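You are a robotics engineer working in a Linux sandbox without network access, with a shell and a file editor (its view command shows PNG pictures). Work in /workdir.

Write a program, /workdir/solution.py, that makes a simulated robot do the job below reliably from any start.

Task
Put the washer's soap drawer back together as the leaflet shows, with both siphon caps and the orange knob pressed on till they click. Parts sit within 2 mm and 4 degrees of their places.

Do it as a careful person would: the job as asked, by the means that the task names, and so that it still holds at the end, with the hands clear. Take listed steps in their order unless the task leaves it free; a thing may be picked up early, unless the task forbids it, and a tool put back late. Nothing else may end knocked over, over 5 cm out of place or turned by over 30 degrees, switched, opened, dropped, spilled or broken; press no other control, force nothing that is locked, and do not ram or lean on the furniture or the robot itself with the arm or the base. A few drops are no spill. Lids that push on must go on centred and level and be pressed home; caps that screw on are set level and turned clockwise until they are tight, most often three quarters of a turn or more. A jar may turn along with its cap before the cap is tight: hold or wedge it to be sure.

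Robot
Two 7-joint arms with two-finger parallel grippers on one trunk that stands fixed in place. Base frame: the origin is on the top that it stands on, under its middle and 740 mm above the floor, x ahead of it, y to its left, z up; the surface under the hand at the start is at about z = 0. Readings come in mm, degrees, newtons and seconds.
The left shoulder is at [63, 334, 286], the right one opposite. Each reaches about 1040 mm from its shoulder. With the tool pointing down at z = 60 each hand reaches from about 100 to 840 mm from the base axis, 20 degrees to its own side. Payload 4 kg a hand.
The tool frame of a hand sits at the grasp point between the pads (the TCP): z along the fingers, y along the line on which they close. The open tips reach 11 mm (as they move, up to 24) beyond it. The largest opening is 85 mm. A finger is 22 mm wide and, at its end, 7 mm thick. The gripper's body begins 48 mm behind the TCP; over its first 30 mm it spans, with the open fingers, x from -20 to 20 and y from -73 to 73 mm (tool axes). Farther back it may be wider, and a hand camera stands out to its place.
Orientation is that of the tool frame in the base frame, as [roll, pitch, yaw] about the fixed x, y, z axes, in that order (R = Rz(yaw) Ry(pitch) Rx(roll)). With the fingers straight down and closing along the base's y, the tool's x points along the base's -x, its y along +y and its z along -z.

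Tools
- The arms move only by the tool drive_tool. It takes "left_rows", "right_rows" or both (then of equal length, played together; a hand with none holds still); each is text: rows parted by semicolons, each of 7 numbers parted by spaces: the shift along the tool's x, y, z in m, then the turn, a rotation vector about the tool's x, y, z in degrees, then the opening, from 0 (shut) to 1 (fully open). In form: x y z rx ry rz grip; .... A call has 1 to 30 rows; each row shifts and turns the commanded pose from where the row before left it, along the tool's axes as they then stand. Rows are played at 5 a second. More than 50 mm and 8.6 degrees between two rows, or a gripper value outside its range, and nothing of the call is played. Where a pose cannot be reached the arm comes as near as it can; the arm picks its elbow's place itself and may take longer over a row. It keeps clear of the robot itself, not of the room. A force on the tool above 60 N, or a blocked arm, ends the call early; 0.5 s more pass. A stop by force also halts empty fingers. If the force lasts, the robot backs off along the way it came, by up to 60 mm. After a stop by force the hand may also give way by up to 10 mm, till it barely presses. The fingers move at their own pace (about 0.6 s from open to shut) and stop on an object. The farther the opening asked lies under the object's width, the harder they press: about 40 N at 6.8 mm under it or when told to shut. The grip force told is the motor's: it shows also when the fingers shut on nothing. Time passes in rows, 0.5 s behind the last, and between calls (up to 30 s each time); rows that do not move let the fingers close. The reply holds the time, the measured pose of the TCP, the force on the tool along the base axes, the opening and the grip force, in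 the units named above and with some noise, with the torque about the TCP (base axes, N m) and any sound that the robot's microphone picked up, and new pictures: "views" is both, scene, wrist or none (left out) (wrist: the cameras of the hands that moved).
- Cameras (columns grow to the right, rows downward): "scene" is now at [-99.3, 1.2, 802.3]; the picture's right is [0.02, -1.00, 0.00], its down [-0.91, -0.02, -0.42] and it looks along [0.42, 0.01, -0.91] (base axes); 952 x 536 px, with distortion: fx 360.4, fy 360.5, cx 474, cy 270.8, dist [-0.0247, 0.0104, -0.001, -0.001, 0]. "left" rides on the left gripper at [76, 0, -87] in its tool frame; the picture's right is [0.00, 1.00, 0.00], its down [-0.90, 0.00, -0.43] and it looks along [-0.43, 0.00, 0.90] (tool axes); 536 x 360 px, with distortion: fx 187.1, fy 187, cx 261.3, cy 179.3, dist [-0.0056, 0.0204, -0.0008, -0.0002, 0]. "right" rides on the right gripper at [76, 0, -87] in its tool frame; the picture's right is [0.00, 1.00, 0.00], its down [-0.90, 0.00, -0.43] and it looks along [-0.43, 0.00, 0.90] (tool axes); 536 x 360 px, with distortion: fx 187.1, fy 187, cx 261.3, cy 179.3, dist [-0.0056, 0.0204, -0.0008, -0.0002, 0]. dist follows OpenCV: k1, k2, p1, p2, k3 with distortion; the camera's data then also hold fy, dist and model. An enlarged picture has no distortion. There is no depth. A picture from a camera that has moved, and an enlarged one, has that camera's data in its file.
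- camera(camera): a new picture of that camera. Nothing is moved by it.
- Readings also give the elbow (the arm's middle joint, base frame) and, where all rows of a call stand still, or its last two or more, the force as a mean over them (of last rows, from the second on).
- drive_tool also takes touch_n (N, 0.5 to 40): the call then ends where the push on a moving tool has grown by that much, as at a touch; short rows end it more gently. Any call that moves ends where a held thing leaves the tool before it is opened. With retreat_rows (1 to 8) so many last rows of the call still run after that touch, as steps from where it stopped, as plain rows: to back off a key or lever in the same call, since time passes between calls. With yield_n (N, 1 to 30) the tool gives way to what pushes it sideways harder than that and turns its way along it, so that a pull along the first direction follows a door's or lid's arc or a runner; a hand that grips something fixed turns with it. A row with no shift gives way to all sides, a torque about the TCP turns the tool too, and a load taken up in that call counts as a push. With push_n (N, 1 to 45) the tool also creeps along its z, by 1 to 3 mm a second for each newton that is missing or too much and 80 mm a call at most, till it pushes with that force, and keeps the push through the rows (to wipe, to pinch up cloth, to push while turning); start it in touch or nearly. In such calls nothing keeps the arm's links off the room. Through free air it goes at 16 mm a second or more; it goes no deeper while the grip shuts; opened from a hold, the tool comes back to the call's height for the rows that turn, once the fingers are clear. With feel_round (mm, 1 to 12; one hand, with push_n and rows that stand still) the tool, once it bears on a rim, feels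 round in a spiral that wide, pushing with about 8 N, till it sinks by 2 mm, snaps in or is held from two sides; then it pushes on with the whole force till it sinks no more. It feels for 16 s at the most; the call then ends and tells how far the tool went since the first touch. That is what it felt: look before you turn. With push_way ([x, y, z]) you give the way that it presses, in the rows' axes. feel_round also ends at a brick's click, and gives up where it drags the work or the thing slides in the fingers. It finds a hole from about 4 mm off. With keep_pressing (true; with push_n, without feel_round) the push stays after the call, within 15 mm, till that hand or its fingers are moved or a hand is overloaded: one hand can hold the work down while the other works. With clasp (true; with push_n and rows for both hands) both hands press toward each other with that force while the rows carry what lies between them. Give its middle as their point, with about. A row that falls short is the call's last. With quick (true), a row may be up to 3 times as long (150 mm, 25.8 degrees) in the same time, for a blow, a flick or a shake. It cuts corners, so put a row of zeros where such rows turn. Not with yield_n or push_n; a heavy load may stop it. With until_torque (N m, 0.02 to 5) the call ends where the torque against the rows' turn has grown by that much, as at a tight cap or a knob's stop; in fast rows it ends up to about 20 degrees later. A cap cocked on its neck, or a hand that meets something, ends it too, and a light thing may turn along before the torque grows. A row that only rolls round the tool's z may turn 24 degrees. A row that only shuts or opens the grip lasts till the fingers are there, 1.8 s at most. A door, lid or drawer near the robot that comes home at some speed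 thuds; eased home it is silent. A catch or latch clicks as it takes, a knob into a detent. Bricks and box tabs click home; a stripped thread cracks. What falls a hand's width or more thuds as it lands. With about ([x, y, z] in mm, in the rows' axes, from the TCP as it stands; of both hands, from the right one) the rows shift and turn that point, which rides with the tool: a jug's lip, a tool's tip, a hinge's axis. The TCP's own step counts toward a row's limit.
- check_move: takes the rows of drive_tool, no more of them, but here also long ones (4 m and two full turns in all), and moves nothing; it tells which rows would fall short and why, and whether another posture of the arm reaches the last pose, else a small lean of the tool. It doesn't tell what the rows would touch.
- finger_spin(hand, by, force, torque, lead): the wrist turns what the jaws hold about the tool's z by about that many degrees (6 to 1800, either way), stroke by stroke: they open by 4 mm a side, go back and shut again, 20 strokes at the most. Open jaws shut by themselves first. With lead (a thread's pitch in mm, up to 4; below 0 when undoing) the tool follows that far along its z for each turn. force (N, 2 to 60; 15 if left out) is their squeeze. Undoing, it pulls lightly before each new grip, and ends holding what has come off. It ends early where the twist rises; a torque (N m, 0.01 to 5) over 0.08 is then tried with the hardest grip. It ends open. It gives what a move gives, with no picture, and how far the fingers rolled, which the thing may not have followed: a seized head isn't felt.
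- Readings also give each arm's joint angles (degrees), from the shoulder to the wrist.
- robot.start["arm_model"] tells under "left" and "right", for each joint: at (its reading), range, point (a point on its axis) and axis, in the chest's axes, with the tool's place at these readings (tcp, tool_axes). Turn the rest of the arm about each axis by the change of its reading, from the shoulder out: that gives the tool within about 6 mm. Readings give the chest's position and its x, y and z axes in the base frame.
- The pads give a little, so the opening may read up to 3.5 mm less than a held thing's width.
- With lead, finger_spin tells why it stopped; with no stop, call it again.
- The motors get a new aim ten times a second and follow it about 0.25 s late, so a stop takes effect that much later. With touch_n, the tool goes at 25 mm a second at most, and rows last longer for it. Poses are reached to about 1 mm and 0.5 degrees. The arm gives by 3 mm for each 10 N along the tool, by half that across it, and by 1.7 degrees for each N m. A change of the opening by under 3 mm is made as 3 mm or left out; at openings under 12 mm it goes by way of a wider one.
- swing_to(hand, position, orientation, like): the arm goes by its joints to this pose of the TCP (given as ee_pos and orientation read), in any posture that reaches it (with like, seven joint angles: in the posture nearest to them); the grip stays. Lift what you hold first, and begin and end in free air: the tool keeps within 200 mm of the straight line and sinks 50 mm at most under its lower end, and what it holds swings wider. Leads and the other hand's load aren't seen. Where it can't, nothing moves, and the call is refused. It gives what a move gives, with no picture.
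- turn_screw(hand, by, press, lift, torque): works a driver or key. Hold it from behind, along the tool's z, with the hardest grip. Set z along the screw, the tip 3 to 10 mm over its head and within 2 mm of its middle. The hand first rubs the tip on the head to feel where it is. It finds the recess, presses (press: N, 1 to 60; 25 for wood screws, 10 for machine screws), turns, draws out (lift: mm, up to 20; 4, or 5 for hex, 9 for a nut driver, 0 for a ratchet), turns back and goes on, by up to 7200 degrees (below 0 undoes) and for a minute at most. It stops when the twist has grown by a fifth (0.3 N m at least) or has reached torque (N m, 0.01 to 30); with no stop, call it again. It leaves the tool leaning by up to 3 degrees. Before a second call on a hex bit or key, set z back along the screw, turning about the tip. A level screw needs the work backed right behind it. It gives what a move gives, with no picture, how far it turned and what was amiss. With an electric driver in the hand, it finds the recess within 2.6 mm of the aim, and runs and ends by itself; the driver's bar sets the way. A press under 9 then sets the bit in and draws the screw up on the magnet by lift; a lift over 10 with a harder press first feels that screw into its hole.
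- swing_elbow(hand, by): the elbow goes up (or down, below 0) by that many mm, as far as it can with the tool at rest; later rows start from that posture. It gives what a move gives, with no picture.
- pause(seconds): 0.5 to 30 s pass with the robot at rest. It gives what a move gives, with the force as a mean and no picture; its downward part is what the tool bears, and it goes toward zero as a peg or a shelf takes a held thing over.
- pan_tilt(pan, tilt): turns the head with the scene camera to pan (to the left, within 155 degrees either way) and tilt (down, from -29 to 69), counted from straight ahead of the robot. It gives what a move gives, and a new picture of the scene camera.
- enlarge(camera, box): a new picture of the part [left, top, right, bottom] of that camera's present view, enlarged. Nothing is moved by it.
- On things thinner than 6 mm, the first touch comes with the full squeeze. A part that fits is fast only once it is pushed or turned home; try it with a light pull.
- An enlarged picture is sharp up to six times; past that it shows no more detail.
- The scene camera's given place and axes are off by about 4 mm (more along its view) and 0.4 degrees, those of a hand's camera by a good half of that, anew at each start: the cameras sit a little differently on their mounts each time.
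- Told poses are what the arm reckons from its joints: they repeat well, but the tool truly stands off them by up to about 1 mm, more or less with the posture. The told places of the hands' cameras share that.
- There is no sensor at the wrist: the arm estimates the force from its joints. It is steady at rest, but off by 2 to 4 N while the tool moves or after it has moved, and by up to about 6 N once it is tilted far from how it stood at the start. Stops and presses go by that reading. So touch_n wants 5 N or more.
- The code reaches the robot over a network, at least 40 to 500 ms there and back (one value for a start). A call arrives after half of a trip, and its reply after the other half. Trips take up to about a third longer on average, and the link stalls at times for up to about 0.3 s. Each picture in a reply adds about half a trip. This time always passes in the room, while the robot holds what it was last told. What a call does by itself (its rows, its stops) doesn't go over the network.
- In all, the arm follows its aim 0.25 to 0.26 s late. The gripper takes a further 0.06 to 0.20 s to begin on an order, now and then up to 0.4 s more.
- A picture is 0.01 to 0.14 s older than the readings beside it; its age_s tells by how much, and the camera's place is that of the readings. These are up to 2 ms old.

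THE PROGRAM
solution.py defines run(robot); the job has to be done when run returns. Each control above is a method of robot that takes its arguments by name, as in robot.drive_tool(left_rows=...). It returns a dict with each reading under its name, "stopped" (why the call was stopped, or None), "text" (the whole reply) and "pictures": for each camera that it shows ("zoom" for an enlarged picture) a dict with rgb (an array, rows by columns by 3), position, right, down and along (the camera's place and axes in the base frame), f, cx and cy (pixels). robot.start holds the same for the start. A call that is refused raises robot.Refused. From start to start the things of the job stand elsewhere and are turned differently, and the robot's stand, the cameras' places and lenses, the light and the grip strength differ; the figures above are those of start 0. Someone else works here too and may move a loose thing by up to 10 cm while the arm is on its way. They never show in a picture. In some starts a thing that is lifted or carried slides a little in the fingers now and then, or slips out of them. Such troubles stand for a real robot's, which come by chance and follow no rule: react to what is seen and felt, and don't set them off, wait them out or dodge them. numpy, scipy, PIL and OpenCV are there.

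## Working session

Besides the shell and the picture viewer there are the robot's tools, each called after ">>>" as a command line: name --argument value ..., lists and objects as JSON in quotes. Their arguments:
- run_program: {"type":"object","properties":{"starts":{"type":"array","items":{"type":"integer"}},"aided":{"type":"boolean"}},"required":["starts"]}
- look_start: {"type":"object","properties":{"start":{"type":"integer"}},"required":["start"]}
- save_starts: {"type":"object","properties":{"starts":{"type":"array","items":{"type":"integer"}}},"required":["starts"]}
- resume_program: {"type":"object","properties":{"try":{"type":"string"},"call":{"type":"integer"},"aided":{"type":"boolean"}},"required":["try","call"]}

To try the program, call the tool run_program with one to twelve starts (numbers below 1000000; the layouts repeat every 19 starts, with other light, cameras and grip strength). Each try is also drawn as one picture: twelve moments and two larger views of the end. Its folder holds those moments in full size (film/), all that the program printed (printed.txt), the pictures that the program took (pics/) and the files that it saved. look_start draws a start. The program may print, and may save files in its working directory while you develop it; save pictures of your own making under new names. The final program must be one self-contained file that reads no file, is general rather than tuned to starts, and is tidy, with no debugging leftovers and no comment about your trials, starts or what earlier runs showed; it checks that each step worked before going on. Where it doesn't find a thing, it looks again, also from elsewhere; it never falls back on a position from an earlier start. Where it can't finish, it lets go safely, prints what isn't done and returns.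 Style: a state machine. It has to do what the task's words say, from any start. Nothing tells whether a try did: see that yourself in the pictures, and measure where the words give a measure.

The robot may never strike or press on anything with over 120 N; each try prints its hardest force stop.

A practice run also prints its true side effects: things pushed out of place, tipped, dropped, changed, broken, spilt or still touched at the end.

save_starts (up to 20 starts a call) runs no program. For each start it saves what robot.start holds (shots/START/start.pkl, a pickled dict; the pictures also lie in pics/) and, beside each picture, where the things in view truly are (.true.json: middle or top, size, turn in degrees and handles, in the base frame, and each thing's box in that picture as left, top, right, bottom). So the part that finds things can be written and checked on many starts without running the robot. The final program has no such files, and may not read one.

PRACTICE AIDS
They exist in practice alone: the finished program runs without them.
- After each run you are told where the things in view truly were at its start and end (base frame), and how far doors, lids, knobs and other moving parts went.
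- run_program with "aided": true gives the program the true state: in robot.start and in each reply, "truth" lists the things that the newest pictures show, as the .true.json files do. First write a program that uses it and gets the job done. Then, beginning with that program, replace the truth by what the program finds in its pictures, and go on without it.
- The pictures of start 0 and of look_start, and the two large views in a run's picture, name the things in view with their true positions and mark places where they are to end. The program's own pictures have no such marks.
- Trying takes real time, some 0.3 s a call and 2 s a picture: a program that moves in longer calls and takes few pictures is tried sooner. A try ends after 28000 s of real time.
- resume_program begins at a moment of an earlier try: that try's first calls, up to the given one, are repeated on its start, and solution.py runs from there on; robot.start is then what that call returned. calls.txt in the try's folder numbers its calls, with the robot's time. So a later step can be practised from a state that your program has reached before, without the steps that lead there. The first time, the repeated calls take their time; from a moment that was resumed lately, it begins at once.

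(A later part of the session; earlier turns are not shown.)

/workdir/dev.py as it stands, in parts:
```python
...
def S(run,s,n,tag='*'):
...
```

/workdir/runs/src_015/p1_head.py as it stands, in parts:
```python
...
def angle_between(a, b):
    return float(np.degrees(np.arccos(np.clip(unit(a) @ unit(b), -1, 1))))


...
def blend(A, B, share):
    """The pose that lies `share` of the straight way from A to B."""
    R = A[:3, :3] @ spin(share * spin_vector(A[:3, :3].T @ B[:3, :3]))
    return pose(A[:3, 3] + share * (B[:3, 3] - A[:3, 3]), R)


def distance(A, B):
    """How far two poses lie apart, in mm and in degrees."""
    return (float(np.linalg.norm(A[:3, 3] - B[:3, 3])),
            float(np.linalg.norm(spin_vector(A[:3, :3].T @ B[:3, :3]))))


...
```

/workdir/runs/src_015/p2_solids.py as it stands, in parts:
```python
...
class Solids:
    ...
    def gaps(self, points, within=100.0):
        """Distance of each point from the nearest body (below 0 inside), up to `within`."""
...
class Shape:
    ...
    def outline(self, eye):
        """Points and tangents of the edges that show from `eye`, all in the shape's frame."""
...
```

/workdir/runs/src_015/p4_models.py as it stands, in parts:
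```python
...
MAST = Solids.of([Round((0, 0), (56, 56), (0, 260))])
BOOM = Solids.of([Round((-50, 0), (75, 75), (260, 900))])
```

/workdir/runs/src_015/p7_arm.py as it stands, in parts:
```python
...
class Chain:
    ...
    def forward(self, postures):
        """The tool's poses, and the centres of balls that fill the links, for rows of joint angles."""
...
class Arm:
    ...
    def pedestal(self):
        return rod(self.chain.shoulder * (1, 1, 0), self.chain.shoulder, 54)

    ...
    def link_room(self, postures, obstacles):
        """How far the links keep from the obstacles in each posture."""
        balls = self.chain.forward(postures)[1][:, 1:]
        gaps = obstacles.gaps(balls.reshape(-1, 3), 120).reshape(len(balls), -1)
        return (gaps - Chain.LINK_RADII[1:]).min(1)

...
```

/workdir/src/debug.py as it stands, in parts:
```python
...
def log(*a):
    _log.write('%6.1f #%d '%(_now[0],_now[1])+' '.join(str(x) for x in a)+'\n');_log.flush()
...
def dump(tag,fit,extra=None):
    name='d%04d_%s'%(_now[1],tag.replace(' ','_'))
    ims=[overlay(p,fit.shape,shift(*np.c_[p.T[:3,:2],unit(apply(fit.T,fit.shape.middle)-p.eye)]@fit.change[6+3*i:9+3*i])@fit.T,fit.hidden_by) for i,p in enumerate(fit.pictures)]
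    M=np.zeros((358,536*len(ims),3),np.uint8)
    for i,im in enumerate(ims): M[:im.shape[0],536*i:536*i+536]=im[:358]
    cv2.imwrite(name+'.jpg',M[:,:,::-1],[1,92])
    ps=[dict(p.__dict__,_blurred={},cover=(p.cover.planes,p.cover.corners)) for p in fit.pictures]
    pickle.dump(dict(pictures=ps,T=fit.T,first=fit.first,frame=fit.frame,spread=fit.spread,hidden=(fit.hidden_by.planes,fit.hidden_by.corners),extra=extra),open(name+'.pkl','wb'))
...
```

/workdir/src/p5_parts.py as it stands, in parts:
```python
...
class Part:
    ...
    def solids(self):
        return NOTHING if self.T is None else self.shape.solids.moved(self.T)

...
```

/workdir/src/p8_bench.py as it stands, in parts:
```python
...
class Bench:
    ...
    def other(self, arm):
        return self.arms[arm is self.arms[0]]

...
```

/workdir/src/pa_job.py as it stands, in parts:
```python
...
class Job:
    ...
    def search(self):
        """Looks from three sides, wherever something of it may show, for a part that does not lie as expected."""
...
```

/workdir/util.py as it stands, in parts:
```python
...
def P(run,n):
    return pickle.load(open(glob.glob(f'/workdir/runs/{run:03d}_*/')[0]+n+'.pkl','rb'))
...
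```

```bash
cd /workdir && cat > al.sh <<'E'
#!/bin/bash
# al.sh run start from to hand
python3 - "$@" <<'P'
import sys,re
r,s,a,b,h=sys.argv[1:6]
for l in open('/workdir/runs/%03d_start%s/all.txt'%(int(r),s)):
    if l[0]=='#': n=int(l[1:].split()[0]);head=' '.join(l.split()[:3])
    elif int(a)<=n<=int(b) and l.strip()[0] in h: print(head,l.strip() if len(sys.argv)>6 else re.sub(r'q \[.*?\] ','',l.strip()))
P
E
chmod +x al.sh; ./al.sh 15 4 455 459 l; ./al.sh 15 4 476 481 r;  ./al.sh 15 4 496 501 r; ./al.sh 15 4 518 525 r; grep -E "#(479|500|499|457) " runs/015_start4/log.txt | cut -c1-250; grep -h "pick" runs/015_start*/log.txt | grep -E "\] (65|51|78|72) False" | cut -c1-170; grep REFUSED runs/01[25]_start*/log.txt | sed -E 's/([0-9]+)\.[0-9]+/\1/g' | cut -c1-250
```

```text
#456 831.3 drive_tool l [299.2, 242.6, 29.7] [177.0, 7.1, -78.7] F [-2.1, 0.9, 0.9] w 82.8
#457 832.8 drive_tool l [299.2, 242.2, 34.2] [177.9, 6.9, -78.6] F [-0.8, -1.2, 2.2] w 0.0
#458 834.1 drive_tool l [299.3, 242.1, 33.3] [177.9, 7.0, -78.5] F [-1.5, -1.0, 0.7] w 82.8
#459 837.1 drive_tool l [304.7, 234.7, 105.8] [176.9, 6.7, -78.9] F [-0.7, 0.5, 1.2] w 82.8
#477 882.3 drive_tool r [362.1, 219.6, 70.2] [179.4, 0.0, 106.5] F [-0.6, -0.7, 0.6] w 79.5
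#478 885.9 drive_tool r [362.5, 219.4, 27.3] [-179.9, 0.4, 106.5] F [-0.1, 0.3, -0.1] w 79.5
#479 887.9 drive_tool r [362.0, 222.7, 36.9] [-180.0, 0.0, 106.4] F [-0.6, 1.2, -1.0] w 0.0
#480 889.3 drive_tool r [362.0, 222.9, 36.7] [179.9, -0.1, 106.4] F [-1.1, 0.5, -1.1] w 79.2
#481 892.2 drive_tool r [361.8, 218.7, 103.3] [-180.0, 0.3, 106.4] F [-1.3, 1.4, -1.8] w 79.2
#497 928.8 drive_tool r [362.7, 219.9, 70.5] [179.3, -0.3, 106.6] F [-0.7, 0.0, 1.0] w 79.2
#498 932.4 drive_tool r [363.0, 220.4, 28.0] [179.5, 0.2, 106.6] F [-0.6, 0.1, 0.8] w 79.2
#499 933.9 drive_tool r [351.2, 217.8, 36.6] [179.8, 0.4, 107.2] F [-17.9, -14.7, 19.1] w 37.3
#500 936.0 drive_tool r [351.3, 217.8, 36.4] [180.0, 0.5, 107.0] F [-0.1, 0.9, -0.9] w 78.9
#501 939.0 drive_tool r [374.1, 221.5, 94.8] [179.1, -0.5, 106.1] F [-1.7, 0.1, -1.5] w 79.2
#519 982.4 drive_tool r [364.9, 222.3, 27.1] [-179.7, 0.1, -72.1] F [-0.2, 1.3, 0.9] w 78.9
#520 984.0 drive_tool r [364.5, 222.3, 27.6] [-179.8, 0.1, -71.5] F [-3.7, -0.8, 2.3] w 64.7
#521 985.8 drive_tool r [364.9, 222.2, 43.6] [-179.6, 0.1, -71.7] F [-0.3, 0.0, -1.1] w 64.7
#522 987.9 drive_tool r [364.6, 222.1, 117.3] [-179.7, 0.1, -71.7] F [-0.5, 0.7, -1.1] w 64.7
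#523 991.9 swing_to r [368.3, -209.6, 117.4] [180.0, 0.2, -89.3] F [1.7, 1.2, -1.2] w 64.7
#524 995.2 drive_tool r [368.5, -209.3, 52.8] [-180.0, 0.2, -89.8] F [-0.5, 0.0, -0.4] w 64.7
#525 998.5 drive_tool r [370.1, -209.1, 36.7] [-179.9, 0.1, -89.8] F [0.1, 0.0, 8.0] w 0.0
 832.8 #457    > drive_tool left {} stopped in row 1 (left hand): the force on the tool passed its limit a [] p [299.2, 242.2, 34.2] F [-0.8, -1.2, 2.2] w 0.0
 887.9 #479    > drive_tool right {} stopped in row 1 (right hand): the held thing left the tool; the comma [] p [362.0, 222.7, 36.9] F [-0.6, 1.2, -1.0] w 0.0
1000.1 #502    pick right cost 5.5 grip [ 16.25   0.    32.5  -69.28 -69.28  69.28] 65 False skew [0. 0. 0.] open 79 slant 12 cpu 5
1180.3 #604    pick left cost 23.7 grip [ 22.56   4.    25.5  -70.11 -67.97  67.97] 51 False skew [ 5.  0. -6.] open 64 slant 2 cpu 24
1253.4 #626    pick right cost 15.8 grip [  12.07    0.     37.    127.28    0.   -127.28] 78 False skew [0. 0. 0.] open 85 slant 0 cpu 7
1625.5 #825    pick left cost 15.7 grip [ 13.08 -29.08  36.    61.52 -80.18 -80.18] 72 False skew [0. 0. 0.] open 85 slant 16 cpu 15
 977.9 #480    pick right cost 11.7 grip [-12.07   0.    14.     0.    90.     0.  ] 78 False skew [0. 0. 0.] open 85 slant 0 cpu 3
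1123.2 #565    pick right cost 11.9 grip [-12.07   0.    14.     0.    90.     0.  ] 78 False skew [0. 0. 0.] open 85 slant 1 cpu 3
1419.1 #748    pick right cost 24.9 grip [ 16.    23.14  36.   -74.35 -60.72  60.72] 72 False skew [-26.   4.  18.] open 85 slant 43 cpu 11
1537.3 #790    pick right cost 19.9 grip [ 13.68  27.59  36.   -58.42 -84.    84.  ] 72 False skew [-16.   4.  27.] open 79 slant 27 cpu 8
1103.4 #473    pick right cost 12.7 grip [ 12.07   0.    14.    -0.   -90.    -0.  ] 78 False skew [0. 0. 0.] open 85 slant 0 cpu 3
1296.8 #564    pick left cost 24.8 grip [-15.75   0.    43.78 155.88  -0.    90.  ] 78 False skew [0. 0. 0.] open 82 slant 30 cpu 8
1615.7 #722    pick right cost 19.6 grip [ 13.57 -24.95  36.   -67.36 -72.2   72.2 ] 72 False skew [-1.  0.  6.] open 85 slant 6 cpu 15
1719.5 #755    pick right cost 17.8 grip [ 13.08 -20.92  36.   -61.52 -80.18  80.18] 72 False skew [0. 0. 0.] open 85 slant 24 cpu 2
 979.3 #457    pick right cost 12.7 grip [  12.07    0.     14.    127.28    0.   -127.28] 78 False skew [0. 0. 0.] open 85 slant 0 cpu 4
1094.2 #524    pick right cost 5.5 grip [ 16.25   0.    32.5   69.28 -69.28 -69.28] 65 False skew [0. 0. 0.] open 79 slant 12 cpu 7
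1163.0 #551    pick right cost 13.5 grip [-12.07   0.    14.   127.28   0.   127.28] 78 False skew [0. 0. 0.] open 85 slant 0 cpu 5
1352.4 #644    pick right cost 15.2 grip [ 15.75   0.     7.22   0.   -60.    -0.  ] 78 False skew [0. 0. 0.] open 85 slant 28 cpu 10
1659.2 #804    pick right cost 13.4 grip [-10.77 -25.    36.   -69.28  69.28 -69.28] 72 False skew [0. 0. 0.] open 85 slant 3 cpu 2
 933.7 #454    pick right cost 12.1 grip [ 52.   -18.25  25.5  -90.    -0.    -0.  ] 51 False skew [0. 0. 0.] open 65 slant 0 cpu 3
1092.0 #538    pick right cost 15.2 grip [-14.45   0.    33.49   0.    75.     0.  ] 78 False skew [0. 0. 0.] open 85 slant 14 cpu 11
1520.8 #790    pick left cost 15.4 grip [ 13.08 -29.08  36.    61.52 -80.18 -80.18] 72 False skew [0. 0. 0.] open 85 slant 17 cpu 17
 852.4 #466    pick right cost 5.6 grip [ 16.25   0.    32.5  -69.28 -69.28  69.28] 65 False skew [0. 0. 0.] open 79 slant 15 cpu 7
 894.0 #486    pick left cost 13.5 grip [-12.07   0.    14.     0.    90.     0.  ] 78 False skew [0. 0. 0.] open 85 slant 0 cpu 3
1291.7 #723    pick left cost 14.9 grip [ 10.77 -25.    36.    69.28 -69.28 -69.28] 72 False skew [0. 0. 0.] open 85 slant 10 cpu 2
 610.2 #315    pick right cost 12.6 grip [  52.     18.25   25.5     0.    127.28 -127.28] 51 False skew [0. 0. 0.] open 65 slant 2 cpu 3
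 740.1 #384    pick right cost 15.3 grip [46.5  20.37 25.5  89.44 11.77 11.77] 51 False skew [0. 0. 0.] open 65 slant 6 cpu 4
 923.2 #478    pick right cost 14.4 grip [-14.45   0.    40.51 142.8   -0.   109.58] 78 False skew [0. 0. 0.] open 85 slant 1 cpu 12
 988.8 #502    pick right cost 15.7 grip [-14.45   0.    40.51   0.   105.     0.  ] 78 False skew [0. 0. 0.] open 85 slant 1 cpu 10
1062.6 #528    pick right cost 16.4 grip [-14.45   0.    17.51 142.8   -0.   109.58] 78 False skew [0. 0. 0.] open 85 slant 2 cpu 14
1134.4 #553    pick left cost 18.7 grip [  14.45    0.     17.51  142.8     0.   -109.58] 78 False skew [0. 0. 0.] open 85 slant 16 cpu 7
 750.5 #427    pick right cost 15.2 grip [  12.07    0.     14.    127.28    0.   -127.28] 78 False skew [0. 0. 0.] open 82 slant 0 cpu 3
 803.2 #450    pick left cost 25.2 grip [ 18.54  -5.84  32.5   66.4  -73.59 -73.59] 65 False skew [ -4.  -0. -10.] open 83 slant 6 cpu 18
 865.2 #470    pick right cost 5.9 grip [-16.25   0.    32.5  -69.28  69.28 -69.28] 65 False skew [0. 0. 0.] open 79 slant 0 cpu 4
 916.7 #490    pick right cost 5.9 grip [-16.25   0.    32.5  -69.28  69.28 -69.28] 65 False skew [0. 0. 0.] open 79 slant 1 cpu 1
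 963.6 #512    pick right cost 6.5 grip [-16.25   0.    32.5   69.28  69.28  69.28] 65 False skew [0. 0. 0.] open 79 slant 0 cpu 1
1067.8 #559    pick right cost 5.5 grip [-19.75   0.    25.5  -69.28  69.28 -69.28] 51 False skew [0. 0. 0.] open 65 slant 15 cpu 5
1106.4 #577    pick right cost 16.2 grip [  14.45    0.     40.51  142.8     0.   -109.58] 78 False skew [0. 0. 0.] open 85 slant 5 cpu 17
1039.7 #483    pick right cost 12.3 grip [ 12.07   0.    14.    -0.   -90.    -0.  ] 78 False skew [0. 0. 0.] open 85 slant 1 cpu 3
1094.0 #506    pick right cost 15.3 grip [  12.07    0.     14.    127.28    0.   -127.28] 78 False skew [0. 0. 0.] open 85 slant 1 cpu 2
1551.9 #749    pick left cost 14.0 grip [ 10.77 -25.    36.    69.28 -69.28 -69.28] 72 False skew [0. 0. 0.] open 85 slant 7 cpu 1
 883.3 #416    pick right cost 22.8 grip [-18.13   7.07  32.5   73.57  62.13  62.13] 65 False skew [ 3.  0. -8.] open 79 slant 21 cpu 14
 953.9 #438    pick left cost 6.5 grip [ 18.49   4.59  32.5  -61.52 -80.18  80.18] 65 False skew [0. 0. 0.] open 79 slant 15 cpu 5
1004.7 #458    pick right cost 5.8 grip [ 16.25   0.    32.5   69.28 -69.28 -69.28] 65 False skew [0. 0. 0.] open 79 slant 0 cpu 1
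1068.6 #485    pick right cost 15.0 grip [  14.45    0.     17.51   -0.   -105.     -0.  ] 78 False skew [0. 0. 0.] open 85 slant 16 cpu 5
1582.6 #737    pick right cost 15.6 grip [-10.77  25.    36.    69.28  69.28  69.28] 72 False skew [0. 0. 0.] open 85 slant 1 cpu 8
1667.0 #766    pick left cost 16.2 grip [-10.77  25.    36.   -69.28  69.28 -69.28] 72 False skew [0. 0. 0.] open 85 slant 1 cpu 3
1692.0 #741    pick left cost 11.4 grip [-12.07   0.    14.     0.    90.     0.  ] 78 False skew [0. 0. 0.] open 85 slant 1 cpu 2
2029.6 #927    pick left cost 18.9 grip [ 10.8  -24.63  36.    72.23 -64.47 -64.47] 72 False skew [ 6. -0.  0.] open 85 slant 31 cpu 30
runs/012_start11/log.txt: 463 #207    REFUSED swing_to it found no way there; nothing moved {'hand': 'right', 'position': [331, 201, 142], 'orientation': [179, 44, -90], 'like': [48, 35, 0, 111, -99, 28, -48]}
runs/012_start11/log.txt: 469 #208    REFUSED swing_to it found no way there; nothing moved {'hand': 'right', 'position': [331, 201, 142], 'orientation': [179, 44, -90], 'like': [48, 35, 0, 111, -99, 28, -48]}
runs/012_start12/log.txt: 368 #172    REFUSED swing_to it found no way there; nothing moved {'hand': 'right', 'position': [329, 101, 212], 'orientation': [-179, -44, 89], 'like': [38, 20, 0, 121, -80, 34, 120]}
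runs/012_start18/log.txt: 861 #492    REFUSED swing_to it found no way there; nothing moved {'hand': 'left', 'position': [155, 89, 222], 'orientation': [179, -0, -90], 'like': [-33, -10, -88, 122, -11, 58, 40]}
runs/012_start18/log.txt: 865 #493    REFUSED swing_to it found no way there; nothing moved {'hand': 'left', 'position': [155, 89, 222], 'orientation': [179, -0, -90], 'like': [-33, -10, -88, 122, -11, 58, 40]}
runs/012_start7/log.txt: 404 #202    REFUSED swing_to it found no way there; nothing moved {'hand': 'right', 'position': [330, 197, 145], 'orientation': [179, 52, -90], 'like': [46, 37, 0, 117, -115, 37, -28]}
runs/012_start7/log.txt: 410 #203    REFUSED swing_to it found no way there; nothing moved {'hand': 'right', 'position': [330, 197, 145], 'orientation': [179, 52, -90], 'like': [46, 37, 0, 117, -115, 37, -28]}
runs/015_start1/log.txt: 665 #318    REFUSED swing_to it found no way there; nothing moved {'hand': 'left', 'position': [433, 377, 117], 'orientation': [179, -40, -101], 'like': [-44, 44, -21, 98, -17, 66, 137]}
runs/015_start1/log.txt: 665 #318    REFUSED swing_to it found no way there; nothing moved {'hand': 'left', 'position': [474, 400, 97], 'orientation': [-178, -46, -89], 'like': [-49, 50, -21, 95, -25, 63, 138]}
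runs/015_start1/log.txt:1278 #636    REFUSED swing_to it found no way there; nothing moved {'hand': 'right', 'position': [330, 212, 151], 'orientation': [-179, 44, -90], 'like': [50, 35, 0, 110, -95, 27, -52]}
runs/015_start1/log.txt:1285 #637    REFUSED swing_to it found no way there; nothing moved {'hand': 'right', 'position': [330, 212, 151], 'orientation': [-179, 44, -90], 'like': [50, 35, 0, 110, -95, 27, -52]}
runs/015_start1/log.txt:1285 #637    REFUSED swing_to it found no way there; nothing moved {'hand': 'right', 'position': [435, 231, 197], 'orientation': [-147, 35, -66], 'like': [56, 33, 7, 101, -94, 14, -40]}
runs/015_start1/log.txt:1696 #852    REFUSED swing_to it found no way there; nothing moved {'hand': 'right', 'position': [298, 2, 318], 'orientation': [-160, 12, 0], 'like': [38, 11, 1, 96, -24, 72, -31]}
runs/015_start1/log.txt:1696 #852    REFUSED swing_to it found no way there; nothing moved {'hand': 'right', 'position': [551, 67, 416], 'orientation': [-139, 9, -13], 'like': [26, 28, 9, 62, -44, 74, -29]}
runs/015_start1/log.txt:1696 #852    REFUSED swing_to it found no way there; nothing moved {'hand': 'right', 'position': [326, -106, 366], 'orientation': [170, 23, -22], 'like': [32, 20, 5, 76, -13, 106, -48]}
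runs/015_start1/log.txt:1696 #852    REFUSED swing_to it found no way there; nothing moved {'hand': 'right', 'position': [276, 137, 208], 'orientation': [-163, 26, -25], 'like': [49, 27, 2, 99, -41, 51, -50]}
runs/015_start1/log.txt:1696 #852    REFUSED swing_to it found no way there; nothing moved {'hand': 'right', 'position': [521, -84, 531], 'orientation': [-143, -18, -5], 'like': [18, 8, 9, 69, -33, 77, -7]}
runs/015_start1/log.txt:1696 #852    REFUSED swing_to it found no way there; nothing moved {'hand': 'right', 'position': [308, 46, 316], 'orientation': [-165, 23, -37], 'like': [40, 11, 1, 97, -28, 63, -68]}
runs/015_start12/log.txt: 377 #134    REFUSED swing_to it found no way there; nothing moved {'hand': 'right', 'position': [399, -100, 167], 'orientation': [179, -0, 90], 'like': [33, 22, 0, 105, 0, 51, 56]}
runs/015_start12/log.txt: 715 #295    REFUSED swing_to it found no way there; nothing moved {'hand': 'right', 'position': [329, 101, 212], 'orientation': [-180, -45, 89], 'like': [38, 20, 0, 121, -80, 34, 120]}
runs/015_start14/log.txt: 193 #79    REFUSED swing_to it found no way there; nothing moved {'hand': 'right', 'position': [325, 198, 142], 'orientation': [146, 39, -112], 'like': [40, 42, 0, 100, -75, 49, -81]}
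runs/015_start14/log.txt: 196 #80    REFUSED swing_to it found no way there; nothing moved {'hand': 'right', 'position': [325, 198, 142], 'orientation': [146, 39, -112], 'like': [40, 42, 0, 100, -75, 49, -81]}
runs/015_start14/log.txt: 701 #315    REFUSED swing_to it found no way there; nothing moved {'hand': 'left', 'position': [328, 241, 145], 'orientation': [180, 52, 90], 'like': [-30, 33, 0, 131, -51, 60, -14]}
runs/015_start14/log.txt: 701 #315    REFUSED swing_to it found no way there; nothing moved {'hand': 'left', 'position': [348, 266, 161], 'orientation': [162, 40, 73], 'like': [-31, 23, -0, 132, -51, 55, -8]}
runs/015_start14/log.txt: 895 #417    REFUSED swing_to it found no way there; nothing moved {'hand': 'right', 'position': [307, 201, 150], 'orientation': [180, 45, -90], 'like': [51, 33, 0, 114, -102, 26, -46]}
runs/015_start14/log.txt: 899 #418    REFUSED swing_to it found no way there; nothing moved {'hand': 'right', 'position': [307, 201, 150], 'orientation': [180, 45, -90], 'like': [51, 33, 0, 114, -102, 26, -46]}
runs/015_start16/log.txt:1587 #814    REFUSED swing_to it found no way there; nothing moved {'hand': 'right', 'position': [287, -21, 311], 'orientation': [-161, 13, -0], 'like': [36, 8, 1, 100, -24, 71, -29]}
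runs/015_start16/log.txt:1587 #814    REFUSED swing_to it found no way there; nothing moved {'hand': 'right', 'position': [545, 41, 412], 'orientation': [-139, 9, -15], 'like': [24, 26, 9, 66, -44, 74, -28]}
runs/015_start16/log.txt:1587 #814    REFUSED swing_to it found no way there; nothing moved {'hand': 'right', 'position': [264, 119, 271], 'orientation': [167, -2, 102], 'like': [76, 20, 7, 89, 6, 61, 29]}
runs/015_start2/log.txt:1344 #746    REFUSED swing_to it found no way there; nothing moved {'hand': 'right', 'position': [298, -16, 314], 'orientation': [-159, 11, -5], 'like': [36, 6, 1, 102, -24, 66, -33]}
runs/015_start2/log.txt:1344 #746    REFUSED swing_to it found no way there; nothing moved {'hand': 'right', 'position': [559, 40, 427], 'orientation': [-137, 9, -21], 'like': [24, 24, 9, 69, -44, 69, -32]}
runs/015_start2/log.txt:1344 #746    REFUSED swing_to it found no way there; nothing moved {'hand': 'right', 'position': [274, 132, 295], 'orientation': [163, -16, 104], 'like': [73, 13, 7, 98, 1, 45, 34]}
runs/015_start2/log.txt:1344 #746    REFUSED swing_to it found no way there; nothing moved {'hand': 'right', 'position': [445, -113, 308], 'orientation': [158, -5, 71], 'like': [47, 7, 8, 102, 17, 54, 23]}
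runs/015_start2/log.txt:1344 #746    REFUSED swing_to it found no way there; nothing moved {'hand': 'right', 'position': [518, -107, 536], 'orientation': [-140, -18, -12], 'like': [16, 4, 9, 75, -33, 71, -10]}
runs/015_start2/log.txt:1344 #746    REFUSED swing_to it found no way there; nothing moved {'hand': 'right', 'position': [358, -90, 301], 'orientation': [-168, 19, -51], 'like': [22, 5, 1, 106, -24, 64, -64]}
runs/015_start3/log.txt: 384 #184    REFUSED swing_to it found no way there; nothing moved {'hand': 'right', 'position': [280, 200, 211], 'orientation': [179, 44, -90], 'like': [54, 24, 0, 114, -86, 24, -67]}
runs/015_start3/log.txt:1105 #538    REFUSED swing_to it found no way there; nothing moved {'hand': 'right', 'position': [66, 220, 107], 'orientation': [179, 14, -0], 'like': [81, 44, 0, 79, -17, 59, -72]}
runs/015_start3/log.txt:1169 #564    REFUSED swing_to it found no way there; nothing moved {'hand': 'left', 'position': [275, -120, 138], 'orientation': [-149, 33, 107], 'like': [39, 35, 0, 112, -68, 47, -82]}
runs/015_start4/log.txt: 170 #83    REFUSED swing_to it found no way there; nothing moved {'hand': 'right', 'position': [330, 249, 143], 'orientation': [180, 45, -90], 'like': [53, 38, 0, 104, -94, 25, -57]}
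runs/015_start4/log.txt: 170 #83    REFUSED swing_to it found no way there; nothing moved {'hand': 'right', 'position': [612, 105, 402], 'orientation': [-141, -14, 8], 'like': [28, 38, 9, 48, -42, 74, -3]}
runs/015_start4/log.txt: 175 #84    REFUSED swing_to it found no way there; nothing moved {'hand': 'right', 'position': [432, 273, 196], 'orientation': [-146, 36, -65], 'like': [59, 37, 7, 96, -92, 12, -45]}
runs/015_start5/log.txt: 879 #406    REFUSED swing_to it found no way there; nothing moved {'hand': 'right', 'position': [309, 251, 150], 'orientation': [180, 45, -90], 'like': [55, 37, 0, 106, -97, 23, -56]}
runs/015_start5/log.txt: 884 #407    REFUSED swing_to it found no way there; nothing moved {'hand': 'right', 'position': [309, 251, 150], 'orientation': [180, 45, -90], 'like': [55, 37, 0, 106, -97, 23, -56]}
runs/015_start5/log.txt:1117 #517    REFUSED swing_to it found no way there; nothing moved {'hand': 'right', 'position': [330, 249, 207], 'orientation': [-179, 44, -89], 'like': [52, 31, -0, 101, -73, 26, -79]}
runs/015_start5/log.txt:1117 #517    REFUSED swing_to it found no way there; nothing moved {'hand': 'right', 'position': [277, 372, 126], 'orientation': [-156, -9, 53], 'like': [64, 58, 2, 49, -26, 61, 2]}
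runs/015_start5/log.txt:1117 #517    REFUSED swing_to it found no way there; nothing moved {'hand': 'right', 'position': [436, 282, 287], 'orientation': [-142, 40, -64], 'like': [59, 30, 7, 92, -71, 13, -67]}
runs/015_start7/log.txt: 821 #403    REFUSED swing_to it found no way there; nothing moved {'hand': 'right', 'position': [309, 200, 150], 'orientation': [-180, 45, -90], 'like': [51, 33, 0, 114, -102, 26, -46]}
runs/015_start7/log.txt: 823 #404    REFUSED swing_to it found no way there; nothing moved {'hand': 'right', 'position': [309, 200, 150], 'orientation': [-180, 45, -90], 'like': [51, 33, 0, 114, -102, 26, -46]}
runs/015_start7/log.txt: 827 #405    REFUSED swing_to it found no way there; nothing moved {'hand': 'right', 'position': [309, 200, 150], 'orientation': [-180, 45, -90], 'like': [51, 33, 0, 114, -102, 26, -46]}
runs/015_start7/log.txt: 831 #406    REFUSED swing_to it found no way there; nothing moved {'hand': 'right', 'position': [309, 200, 150], 'orientation': [-180, 45, -90], 'like': [51, 33, 0, 114, -102, 26, -46]}
runs/015_start7/log.txt: 837 #413    REFUSED swing_to it found no way there; nothing moved {'hand': 'right', 'position': [46, -286, 232], 'orientation': [-155, -10, -153], 'like': [97, -8, 0, 136, -1, 78, 111]}
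runs/015_start7/log.txt: 847 #414    REFUSED swing_to it found no way there; nothing moved {'hand': 'right', 'position': [46, -286, 232], 'orientation': [-155, -10, -153], 'like': [97, -8, 0, 136, -1, 78, 111]}
runs/015_start7/log.txt: 850 #415    REFUSED swing_to it found no way there; nothing moved {'hand': 'right', 'position': [46, -286, 232], 'orientation': [-155, -10, -153], 'like': [97, -8, 0, 136, -1, 78, 111]}
runs/015_start7/log.txt: 852 #416    REFUSED swing_to it found no way there; nothing moved {'hand': 'right', 'position': [46, -286, 232], 'orientation': [-155, -10, -153], 'like': [97, -8, 0, 136, -1, 78, 111]}
runs/015_start7/log.txt: 856 #417    REFUSED swing_to it found no way there; nothing moved {'hand': 'right', 'position': [46, -286, 232], 'orientation': [-155, -10, -153], 'like': [97, -8, 0, 136, -1, 78, 111]}
runs/015_start7/log.txt: 872 #424    REFUSED swing_to it found no way there; nothing moved {'hand': 'right', 'position': [63, -384, 253], 'orientation': [177, -3, -174], 'like': [-108, -36, -11, 137, -2, 80, -74]}
runs/015_start7/log.txt: 875 #425    REFUSED swing_to it found no way there; nothing moved {'hand': 'right', 'position': [63, -384, 253], 'orientation': [177, -3, -174], 'like': [-108, -36, -11, 137, -2, 80, -74]}
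runs/015_start7/log.txt: 878 #426    REFUSED swing_to it found no way there; nothing moved {'hand': 'right', 'position': [63, -384, 253], 'orientation': [177, -3, -174], 'like': [-108, -36, -11, 137, -2, 80, -74]}
runs/015_start7/log.txt: 884 #428    REFUSED swing_to it found no way there; nothing moved {'hand': 'right', 'position': [63, -384, 253], 'orientation': [177, -3, -174], 'like': [-108, -36, -11, 137, -2, 80, -74]}
runs/015_start7/log.txt: 886 #429    REFUSED swing_to it found no way there; nothing moved {'hand': 'right', 'position': [63, -384, 253], 'orientation': [177, -3, -174], 'like': [-108, -36, -11, 137, -2, 80, -74]}
runs/015_start7/log.txt: 902 #438    REFUSED swing_to it found no way there; nothing moved {'hand': 'left', 'position': [10, 388, 244], 'orientation': [163, 1, 125], 'like': [-121, -28, 28, 138, -1, 74, 20]}
runs/015_start7/log.txt: 912 #439    REFUSED swing_to it found no way there; nothing moved {'hand': 'left', 'position': [10, 388, 244], 'orientation': [163, 1, 125], 'like': [-121, -28, 28, 138, -1, 74, 20]}
runs/015_start7/log.txt: 914 #440    REFUSED swing_to it found no way there; nothing moved {'hand': 'left', 'position': [10, 388, 244], 'orientation': [163, 1, 125], 'like': [-121, -28, 28, 138, -1, 74, 20]}
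runs/015_start7/log.txt: 917 #441    REFUSED swing_to it found no way there; nothing moved {'hand': 'left', 'position': [10, 388, 244], 'orientation': [163, 1, 125], 'like': [-121, -28, 28, 138, -1, 74, 20]}
runs/015_start7/log.txt: 921 #442    REFUSED swing_to it found no way there; nothing moved {'hand': 'left', 'position': [10, 388, 244], 'orientation': [163, 1, 125], 'like': [-121, -28, 28, 138, -1, 74, 20]}
runs/015_start7/log.txt:2148 #952    REFUSED swing_to it found no way there; nothing moved {'hand': 'left', 'position': [143, -208, 114], 'orientation': [-133, -0, -90], 'like': [78, 63, -52, 82, 81, 98, -57]}
runs/015_start7/log.txt:2150 #953    REFUSED swing_to it found no way there; nothing moved {'hand': 'left', 'position': [143, -208, 114], 'orientation': [-133, -0, -90], 'like': [78, 63, -52, 82, 81, 98, -57]}
runs/015_start7/log.txt:2153 #954    REFUSED swing_to it found no way there; nothing moved {'hand': 'left', 'position': [143, -208, 114], 'orientation': [-133, -0, -90], 'like': [78, 63, -52, 82, 81, 98, -57]}
runs/015_start7/log.txt:2157 #955    REFUSED swing_to it found no way there; nothing moved {'hand': 'left', 'position': [143, -208, 114], 'orientation': [-133, -0, -90], 'like': [78, 63, -52, 82, 81, 98, -57]}
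runs/015_start7/log.txt:2159 #956    REFUSED swing_to it found no way there; nothing moved {'hand': 'left', 'position': [143, -208, 114], 'orientation': [-133, -0, -90], 'like': [78, 63, -52, 82, 81, 98, -57]}
runs/015_start7/log.txt:2210 #966    REFUSED swing_to it found no way there; nothing moved {'hand': 'left', 'position': [145, -211, 115], 'orientation': [-134, 0, -90], 'like': [78, 63, -52, 80, 80, 98, -54]}
runs/015_start7/log.txt:2215 #967    REFUSED swing_to it found no way there; nothing moved {'hand': 'left', 'position': [145, -211, 115], 'orientation': [-134, 0, -90], 'like': [78, 63, -52, 80, 80, 98, -54]}
runs/015_start7/log.txt:2217 #968    REFUSED swing_to it found no way there; nothing moved {'hand': 'left', 'position': [145, -211, 115], 'orientation': [-134, 0, -90], 'like': [78, 63, -52, 80, 80, 98, -54]}
runs/015_start7/log.txt:2224 #970    REFUSED swing_to it found no way there; nothing moved {'hand': 'left', 'position': [145, -211, 115], 'orientation': [-134, 0, -90], 'like': [78, 63, -52, 80, 80, 98, -54]}
runs/015_start7/log.txt:2226 #971    REFUSED swing_to it found no way there; nothing moved {'hand': 'left', 'position': [145, -211, 115], 'orientation': [-134, 0, -90], 'like': [78, 63, -52, 80, 80, 98, -54]}
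runs/015_start7/log.txt:2292 #985    REFUSED swing_to it found no way there; nothing moved {'hand': 'left', 'position': [139, -208, 110], 'orientation': [-130, -5, -88], 'like': [76, 72, -65, 82, 93, 111, -64]}
runs/015_start7/log.txt:2294 #986    REFUSED swing_to it found no way there; nothing moved {'hand': 'left', 'position': [139, -208, 110], 'orientation': [-130, -5, -88], 'like': [76, 72, -65, 82, 93, 111, -64]}
runs/015_start7/log.txt:2296 #987    REFUSED swing_to it found no way there; nothing moved {'hand': 'left', 'position': [139, -208, 110], 'orientation': [-130, -5, -88], 'like': [76, 72, -65, 82, 93, 111, -64]}
runs/015_start7/log.txt:2304 #989    REFUSED swing_to it found no way there; nothing moved {'hand': 'left', 'position': [139, -208, 110], 'orientation': [-130, -5, -88], 'like': [76, 72, -65, 82, 93, 111, -64]}
runs/015_start7/log.txt:2307 #990    REFUSED swing_to it found no way there; nothing moved {'hand': 'left', 'position': [139, -208, 110], 'orientation': [-130, -5, -88], 'like': [76, 72, -65, 82, 93, 111, -64]}
runs/015_start7/log.txt:2373 #1008    REFUSED swing_to it found no way there; nothing moved {'hand': 'left', 'position': [227, 69, 254], 'orientation': [177, 3, 94], 'like': [53, 0, -3, 116, -0, 58, -151]}
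runs/015_start7/log.txt:2373 #1008    REFUSED swing_to it found no way there; nothing moved {'hand': 'left', 'position': [218, 16, 281], 'orientation': [170, 16, 82], 'like': [60, -4, -0, 119, -2, 46, -143]}
runs/015_start7/log.txt:2373 #1008    REFUSED swing_to it found no way there; nothing moved {'hand': 'left', 'position': [286, -70, 304], 'orientation': [161, 20, 75], 'like': [67, 3, 7, 109, -0, 39, -138]}
runs/015_start7/log.txt:2378 #1009    REFUSED swing_to it found no way there; nothing moved {'hand': 'left', 'position': [205, 38, 222], 'orientation': [179, 4, 90], 'like': [61, 5, 0, 118, -2, 51, -150]}
```

```bash
cd /workdir && cat > m28.py <<'E'
from dev import *
import re
rows=[]
for d in sorted(glob.glob('runs/01[25]_start*')):
    run,s=int(d[5:8]),int(d.split('start')[1])
    j,b=S(run,s,0,'survey');arms={a.name:a for a in b.arms}
    calls=[];cur=None
    for l in open(d+'/all.txt'):
        if l[0]=='#':
            w=l.split(' ',3);cur=dict(n=int(w[0][1:]),t=float(w[1]),f=w[2],k=eval(w[3]));calls.append(cur)
        else: cur[l.strip()[0]]=np.array(eval(re.search(r'q (\[.*?\])',l)[1]))
    ev=[(calls[i-1],c['k'],1,c) for i,c in enumerate(calls) if c['f']=='swing_to' and i]
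    for l in open(d+'/log.txt'):
        if 'REFUSED swing_to' in l:
            n=int(l.split()[1][1:]);ev.append(([c for c in calls if c['n']<=n][-1],eval(l[l.index('{'):]),0,None))
    for c,k,ok,after in ev:
        a=arms[k['hand']];o=b.other(a);q0=c[a.name[0]];q1=np.array(k['like']);o.joints=c[o.name[0]];o.T=o.chain.forward(o.joints)[0][0]
        rows.append(dict(run=run,s=s,n=c['n'],hand=a.name,q0=q0,q1=q1,qo=o.joints,ok=ok,dt=after and after['t']-c['t'],err=after and abs(after[a.name[0]]-q1).max()))
pickle.dump(rows,open('legs.pkl','wb'));print(len(rows),sum(1-r['ok'] for r in rows))
E
cat > m29.py <<'E'
from dev import *
rows=pickle.load(open('legs.pkl','rb'));j,b=S(15,1,0,'survey');arms={a.name:a for a in b.arms}
for a in b.arms: a.opening=20;a.load=None
F=[];pts=arms['left'].outline()
rng=np.random.default_rng(0)
rows=[r for r in rows if not r['ok'] or rng.random()<.45]
for r in rows:
    a=arms[r['hand']];o=b.other(a);o.joints=r['qo'];o.T=o.chain.forward(o.joints)[0][0]
    Q=np.linspace(r['q0'],r['q1'],21);T,B=a.chain.forward(Q);P=T[:,:3,3]
    dev=max(distance(t,blend(T[0],T[-1],i/20))[1] for i,t in enumerate(T))
    tilt=[angle_between(t[:3,2],-Z) for t in T]
    placed=pts@T[:,:3,:3].swapaxes(1,2)+T[:,None,:3,3]
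    own=(np.linalg.norm(placed[:,:,None]-B[:,None,:7],axis=3)-50).min()
    F.append([r['ok'],np.linalg.norm(P-np.linspace(P[0],P[-1],21),axis=1).max(),min(P[0,2],P[-1,2])-P[:,2].min(),dev,max(tilt)-max(tilt[0],tilt[-1]),
      a.link_room(Q,o.solids()).min(),o.solids().gaps(placed.reshape(-1,3),150).min(),a.link_room(Q,MAST+BOOM).min(),(MAST+BOOM).gaps(placed.reshape(-1,3),150).min(),a.pedestal().gaps(placed.reshape(-1,3),150).min(),own,abs(Q[-1]-Q[0]).max(),abs(Q[-1,6]-Q[0,6]),Q[:,3].max(),abs(Q[:,5]).min(),r['err'] or 0])
F=np.array(F);pickle.dump((rows,F),open('legF.pkl','wb'))
for i,n in enumerate('ok bow sink dev tilt l-o h-o l-m h-m h-p own dq dq7 j4 j6 err'.split()):
    print(n.ljust(5),np.percentile(F[F[:,0]==1,i],[0,1,10,50,90,99,100]).round(),np.percentile(F[F[:,0]==0,i],[0,10,50,90,100]).round())
E
python3 m28.py && python3 m29.py
```

```text
3855 84
ok    [1. 1. 1. 1. 1. 1. 1.] [0. 0. 0. 0. 0.]
bow   [  0.   1.   9.  49. 101. 136. 140.] [  7.  21.  79. 124. 137.]
sink  [ 0.  0.  0.  0.  2. 18. 28.] [ 0.  0.  0.  3. 26.]
dev   [  0.   0.   0.   2.  14. 178. 180.] [  1.   3.  12. 178. 180.]
tilt  [ 0.  0.  0.  0.  0.  5. 12.] [ 0.  0.  0.  9. 14.]
l-o   [ 9. 31. 62. 62. 62. 62. 62.] [16. 28. 62. 62. 62.]
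h-o   [  1.  23.  41. 150. 150. 150. 150.] [-35. -29. 150. 150. 150.]
l-m   [22. 51. 62. 62. 62. 62. 62.] [16. 23. 62. 62. 62.]
h-m   [  7.  35. 135. 150. 150. 150. 150.] [ -3.  59. 150. 150. 150.]
h-p   [ 23.  68. 150. 150. 150. 150. 150.] [-38. -35. 150. 150. 150.]
own   [ 34.  81. 140. 140. 147. 160. 183.] [-34. -31. 141. 155. 169.]
dq    [  4.   8.  31.  51.  89. 141. 201.] [ 28.  45.  84. 174. 279.]
dq7   [  0.   1.   6.  33.  84. 141. 201.] [  1.  14.  70. 174. 279.]
j4    [ 45.  66.  80. 104. 130. 138. 142.] [ 48.  88. 117. 137. 138.]
j6    [  1.  16.  32.  56.  82.  99. 109.] [ 13.  25.  43.  92. 108.]
err   [  0.   0.   0.   2.   8.  18. 102.] [0. 0. 0. 0. 0.]
```

```bash
cd /workdir && python3 - <<'E'
import pickle,numpy as np
np.set_printoptions(suppress=True,linewidth=220)
rows,F=pickle.load(open('legF.pkl','rb'));seen=set()
print('bow sink dev tilt l-o h-o l-m h-m h-p own dq')
for r,f in zip(rows,F):
    k=(r['run'],r['s'],tuple((r['q1']/25).round()))
    if not r['ok'] and k not in seen:
        seen.add(k);print(r['s'],r['n'],r['hand'][0],*f[1:12].round().astype(int),'|',*r['q0'].round().astype(int),'>',*r['q1'].round().astype(int))
print('big err');
for r,f in zip(rows,F):
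    if f[-1]>24: print(r['run'],r['s'],r['n'],r['hand'][0],*f[1:12].round().astype(int),f[-1].round(),'|',*r['q0'].round().astype(int),'>',*r['q1'].round().astype(int))
E
```

```text
bow sink dev tilt l-o h-o l-m h-m h-p own dq
11 207 r 28 8 179 0 62 150 62 150 150 150 112 | 20 15 -2 130 7 37 64 > 49 36 0 112 -99 28 -48
12 172 r 72 0 178 0 62 150 62 150 150 157 195 | -18 17 2 128 0 34 -74 > 38 21 0 121 -81 34 121
18 492 l 82 0 14 14 62 66 62 60 147 147 109 | 76 31 -2 88 2 61 12 > -33 -10 -89 122 -12 58 41
7 202 r 99 3 175 1 62 150 62 150 150 147 152 | 28 39 -3 86 -8 60 123 > 46 38 0 117 -115 38 -29
1 317 l 15 0 179 0 62 150 62 150 150 145 152 | -31 35 1 131 -51 63 -14 > -44 45 -21 98 -18 66 138
1 636 r 108 3 172 2 62 150 62 150 150 142 176 | 51 58 -1 49 0 74 123 > 50 35 0 110 -96 27 -53
1 852 r 87 0 12 5 62 150 62 150 150 143 87 | 47 33 -3 116 -104 28 -118 > 38 11 1 97 -24 72 -31
1 852 r 93 0 16 12 62 150 62 150 150 142 88 | 47 33 -3 116 -104 28 -118 > 27 29 10 63 -44 75 -30
1 852 r 132 0 22 10 62 150 62 150 150 140 91 | 47 33 -3 116 -104 28 -118 > 32 20 5 76 -14 106 -49
1 852 r 44 0 4 1 62 150 62 150 150 152 67 | 47 33 -3 116 -104 28 -118 > 50 27 3 99 -41 52 -51
1 852 r 116 0 26 12 62 150 62 150 150 142 110 | 47 33 -3 116 -104 28 -118 > 18 9 10 69 -33 77 -8
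1 852 r 72 0 10 4 62 150 62 150 150 146 75 | 47 33 -3 116 -104 28 -118 > 41 12 1 98 -29 64 -69
12 134 r 121 17 178 0 62 150 62 150 150 149 163 | 26 31 -3 132 -110 58 -107 > 34 23 0 106 0 51 56
12 295 r 72 0 178 0 62 150 62 150 150 157 195 | -18 17 3 128 0 34 -75 > 38 21 0 121 -81 34 121
14 79 r 19 7 19 0 62 150 62 150 150 154 155 | 16 21 1 121 -21 33 74 > 41 43 0 101 -75 49 -82
14 315 l 134 26 178 0 62 101 62 150 150 142 151 | 45 45 -11 61 -4 60 136 > -30 33 0 132 -52 61 -15
14 315 l 121 10 177 0 62 101 62 150 150 138 144 | 45 45 -11 61 -4 60 136 > -31 23 -1 133 -51 56 -8
14 417 r 102 2 14 2 62 150 62 150 150 143 100 | 44 39 -3 82 -8 70 54 > 51 34 0 115 -103 27 -47
16 814 r 83 0 11 5 62 150 62 150 150 143 83 | 41 30 -3 122 -104 32 -113 > 36 9 1 101 -24 72 -30
16 814 r 87 0 15 11 62 150 62 150 150 142 85 | 41 30 -3 122 -104 32 -113 > 25 26 10 67 -44 75 -28
16 814 r 114 0 174 1 62 120 62 120 150 146 143 | 41 30 -3 122 -104 32 -113 > 76 21 8 89 7 62 30
2 746 r 76 0 11 5 62 150 62 150 150 144 101 | 44 29 -3 121 -101 28 -135 > 36 7 1 103 -25 67 -34
2 746 r 86 0 16 12 62 150 62 150 150 143 102 | 44 29 -3 121 -101 28 -135 > 25 24 10 69 -45 70 -32
2 746 r 79 0 176 0 62 148 62 138 150 155 169 | 44 29 -3 121 -101 28 -135 > 73 13 8 98 2 46 35
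2 746 r 103 0 173 0 62 150 62 150 150 149 158 | 44 29 -3 121 -101 28 -135 > 48 8 9 103 17 55 23
2 746 r 109 0 176 12 62 150 62 150 150 143 124 | 44 29 -3 121 -101 28 -135 > 16 4 10 75 -34 72 -10
2 746 r 70 0 13 4 62 150 62 150 150 145 76 | 44 29 -3 121 -101 28 -135 > 22 6 1 106 -25 64 -65
3 184 r 50 1 178 0 62 150 62 150 150 156 140 | 38 24 -4 112 3 45 73 > 55 25 0 114 -86 24 -67
3 538 r 10 0 3 0 42 -7 35 113 150 148 45 | 75 37 9 90 -10 39 -27 > 81 45 0 79 -17 59 -72
3 564 l 7 0 178 0 62 150 62 150 119 118 208 | -21 22 -40 132 2 40 125 > 39 36 0 112 -68 48 -83
4 83 r 119 8 171 3 62 52 62 150 150 141 118 | 72 60 -2 40 4 81 61 > 53 39 0 105 -94 25 -57
4 83 r 38 0 5 0 62 70 62 150 150 141 64 | 72 60 -2 40 4 81 61 > 28 38 10 48 -42 75 -3
4 84 r 47 0 2 1 62 94 62 150 150 156 52 | 65 49 1 68 -42 46 7 > 60 37 8 96 -93 13 -45
5 406 r 100 1 14 2 62 135 62 150 150 142 103 | 47 44 -3 73 -9 74 47 > 55 37 0 107 -97 24 -56
5 517 r 92 0 171 0 62 81 62 150 150 140 176 | 69 69 -2 23 2 87 96 > 53 32 0 102 -74 26 -80
5 517 r 12 2 5 0 62 81 62 150 150 140 93 | 69 69 -2 23 2 87 96 > 65 59 2 49 -27 61 3
7 403 r 41 0 180 0 62 150 62 150 150 169 104 | 36 10 -9 122 2 24 49 > 51 34 0 114 -102 27 -47
7 408 r 133 0 179 0 62 150 48 53 -35 -31 113 | 36 -1 36 81 1 100 -1 > 97 -9 0 137 -1 79 112
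7 424 r 101 0 1 0 62 150 25 150 -38 -34 102 | -7 -3 -28 97 -1 93 -26 > -108 -36 -11 137 -3 80 -75
7 433 l 137 0 5 0 62 150 62 150 -6 -2 100 | -22 0 14 80 0 100 0 > -121 -29 28 138 -2 75 20
7 952 l 95 0 8 2 16 -29 22 84 150 141 53 | 26 31 -21 82 40 99 -28 > 79 64 -52 83 82 99 -57
7 985 l 54 0 5 2 17 -28 30 79 150 129 36 | 40 42 -37 85 58 104 -43 > 76 73 -65 83 94 112 -65
7 1008 l 83 0 175 0 62 28 33 48 150 125 279 | 71 60 -56 88 87 98 128 > 54 1 -3 116 0 58 -151
7 1008 l 79 0 177 0 62 28 31 51 150 125 266 | 71 60 -56 88 87 98 128 > 68 4 8 110 -1 39 -138
big err
12 11 9 l 103 0 4 0 62 150 62 150 150 140 74 29.0 | 40 5 4 126 -16 35 -29 > -35 0 0 80 0 100 0
12 13 455 r 81 0 4 0 62 150 58 58 46 59 74 25.0 | 74 7 -5 138 18 56 66 > 0 0 0 80 0 100 0
12 14 464 r 53 0 12 0 62 150 62 87 84 89 156 91.0 | 14 4 -1 131 4 60 10 > 63 8 0 116 -10 43 -146
12 18 9 l 94 0 3 0 62 150 62 150 150 140 68 30.0 | 33 4 -2 123 -10 48 -30 > -35 0 0 80 0 100 0
15 1 689 r 94 0 172 1 62 150 42 47 116 104 81 32.0 | 81 4 -9 141 69 42 81 > 0 0 0 80 0 100 0
15 3 537 r 31 0 18 0 62 134 62 150 150 144 145 102.0 | 67 51 1 61 -2 68 -70 > 47 33 0 98 -59 51 74
15 7 406 r 85 1 5 0 62 150 62 150 150 145 46 39.0 | 40 1 46 88 -27 33 -18 > 8 17 9 124 -73 65 -36
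15 7 407 r 44 16 5 0 62 150 62 150 150 141 66 36.0 | 38 4 40 100 -35 34 -23 > 0 0 0 80 0 100 0
15 7 724 l 90 0 4 0 62 150 62 150 35 40 99 24.0 | -102 1 7 136 -4 61 -99 > -35 0 0 80 0 100 0
```

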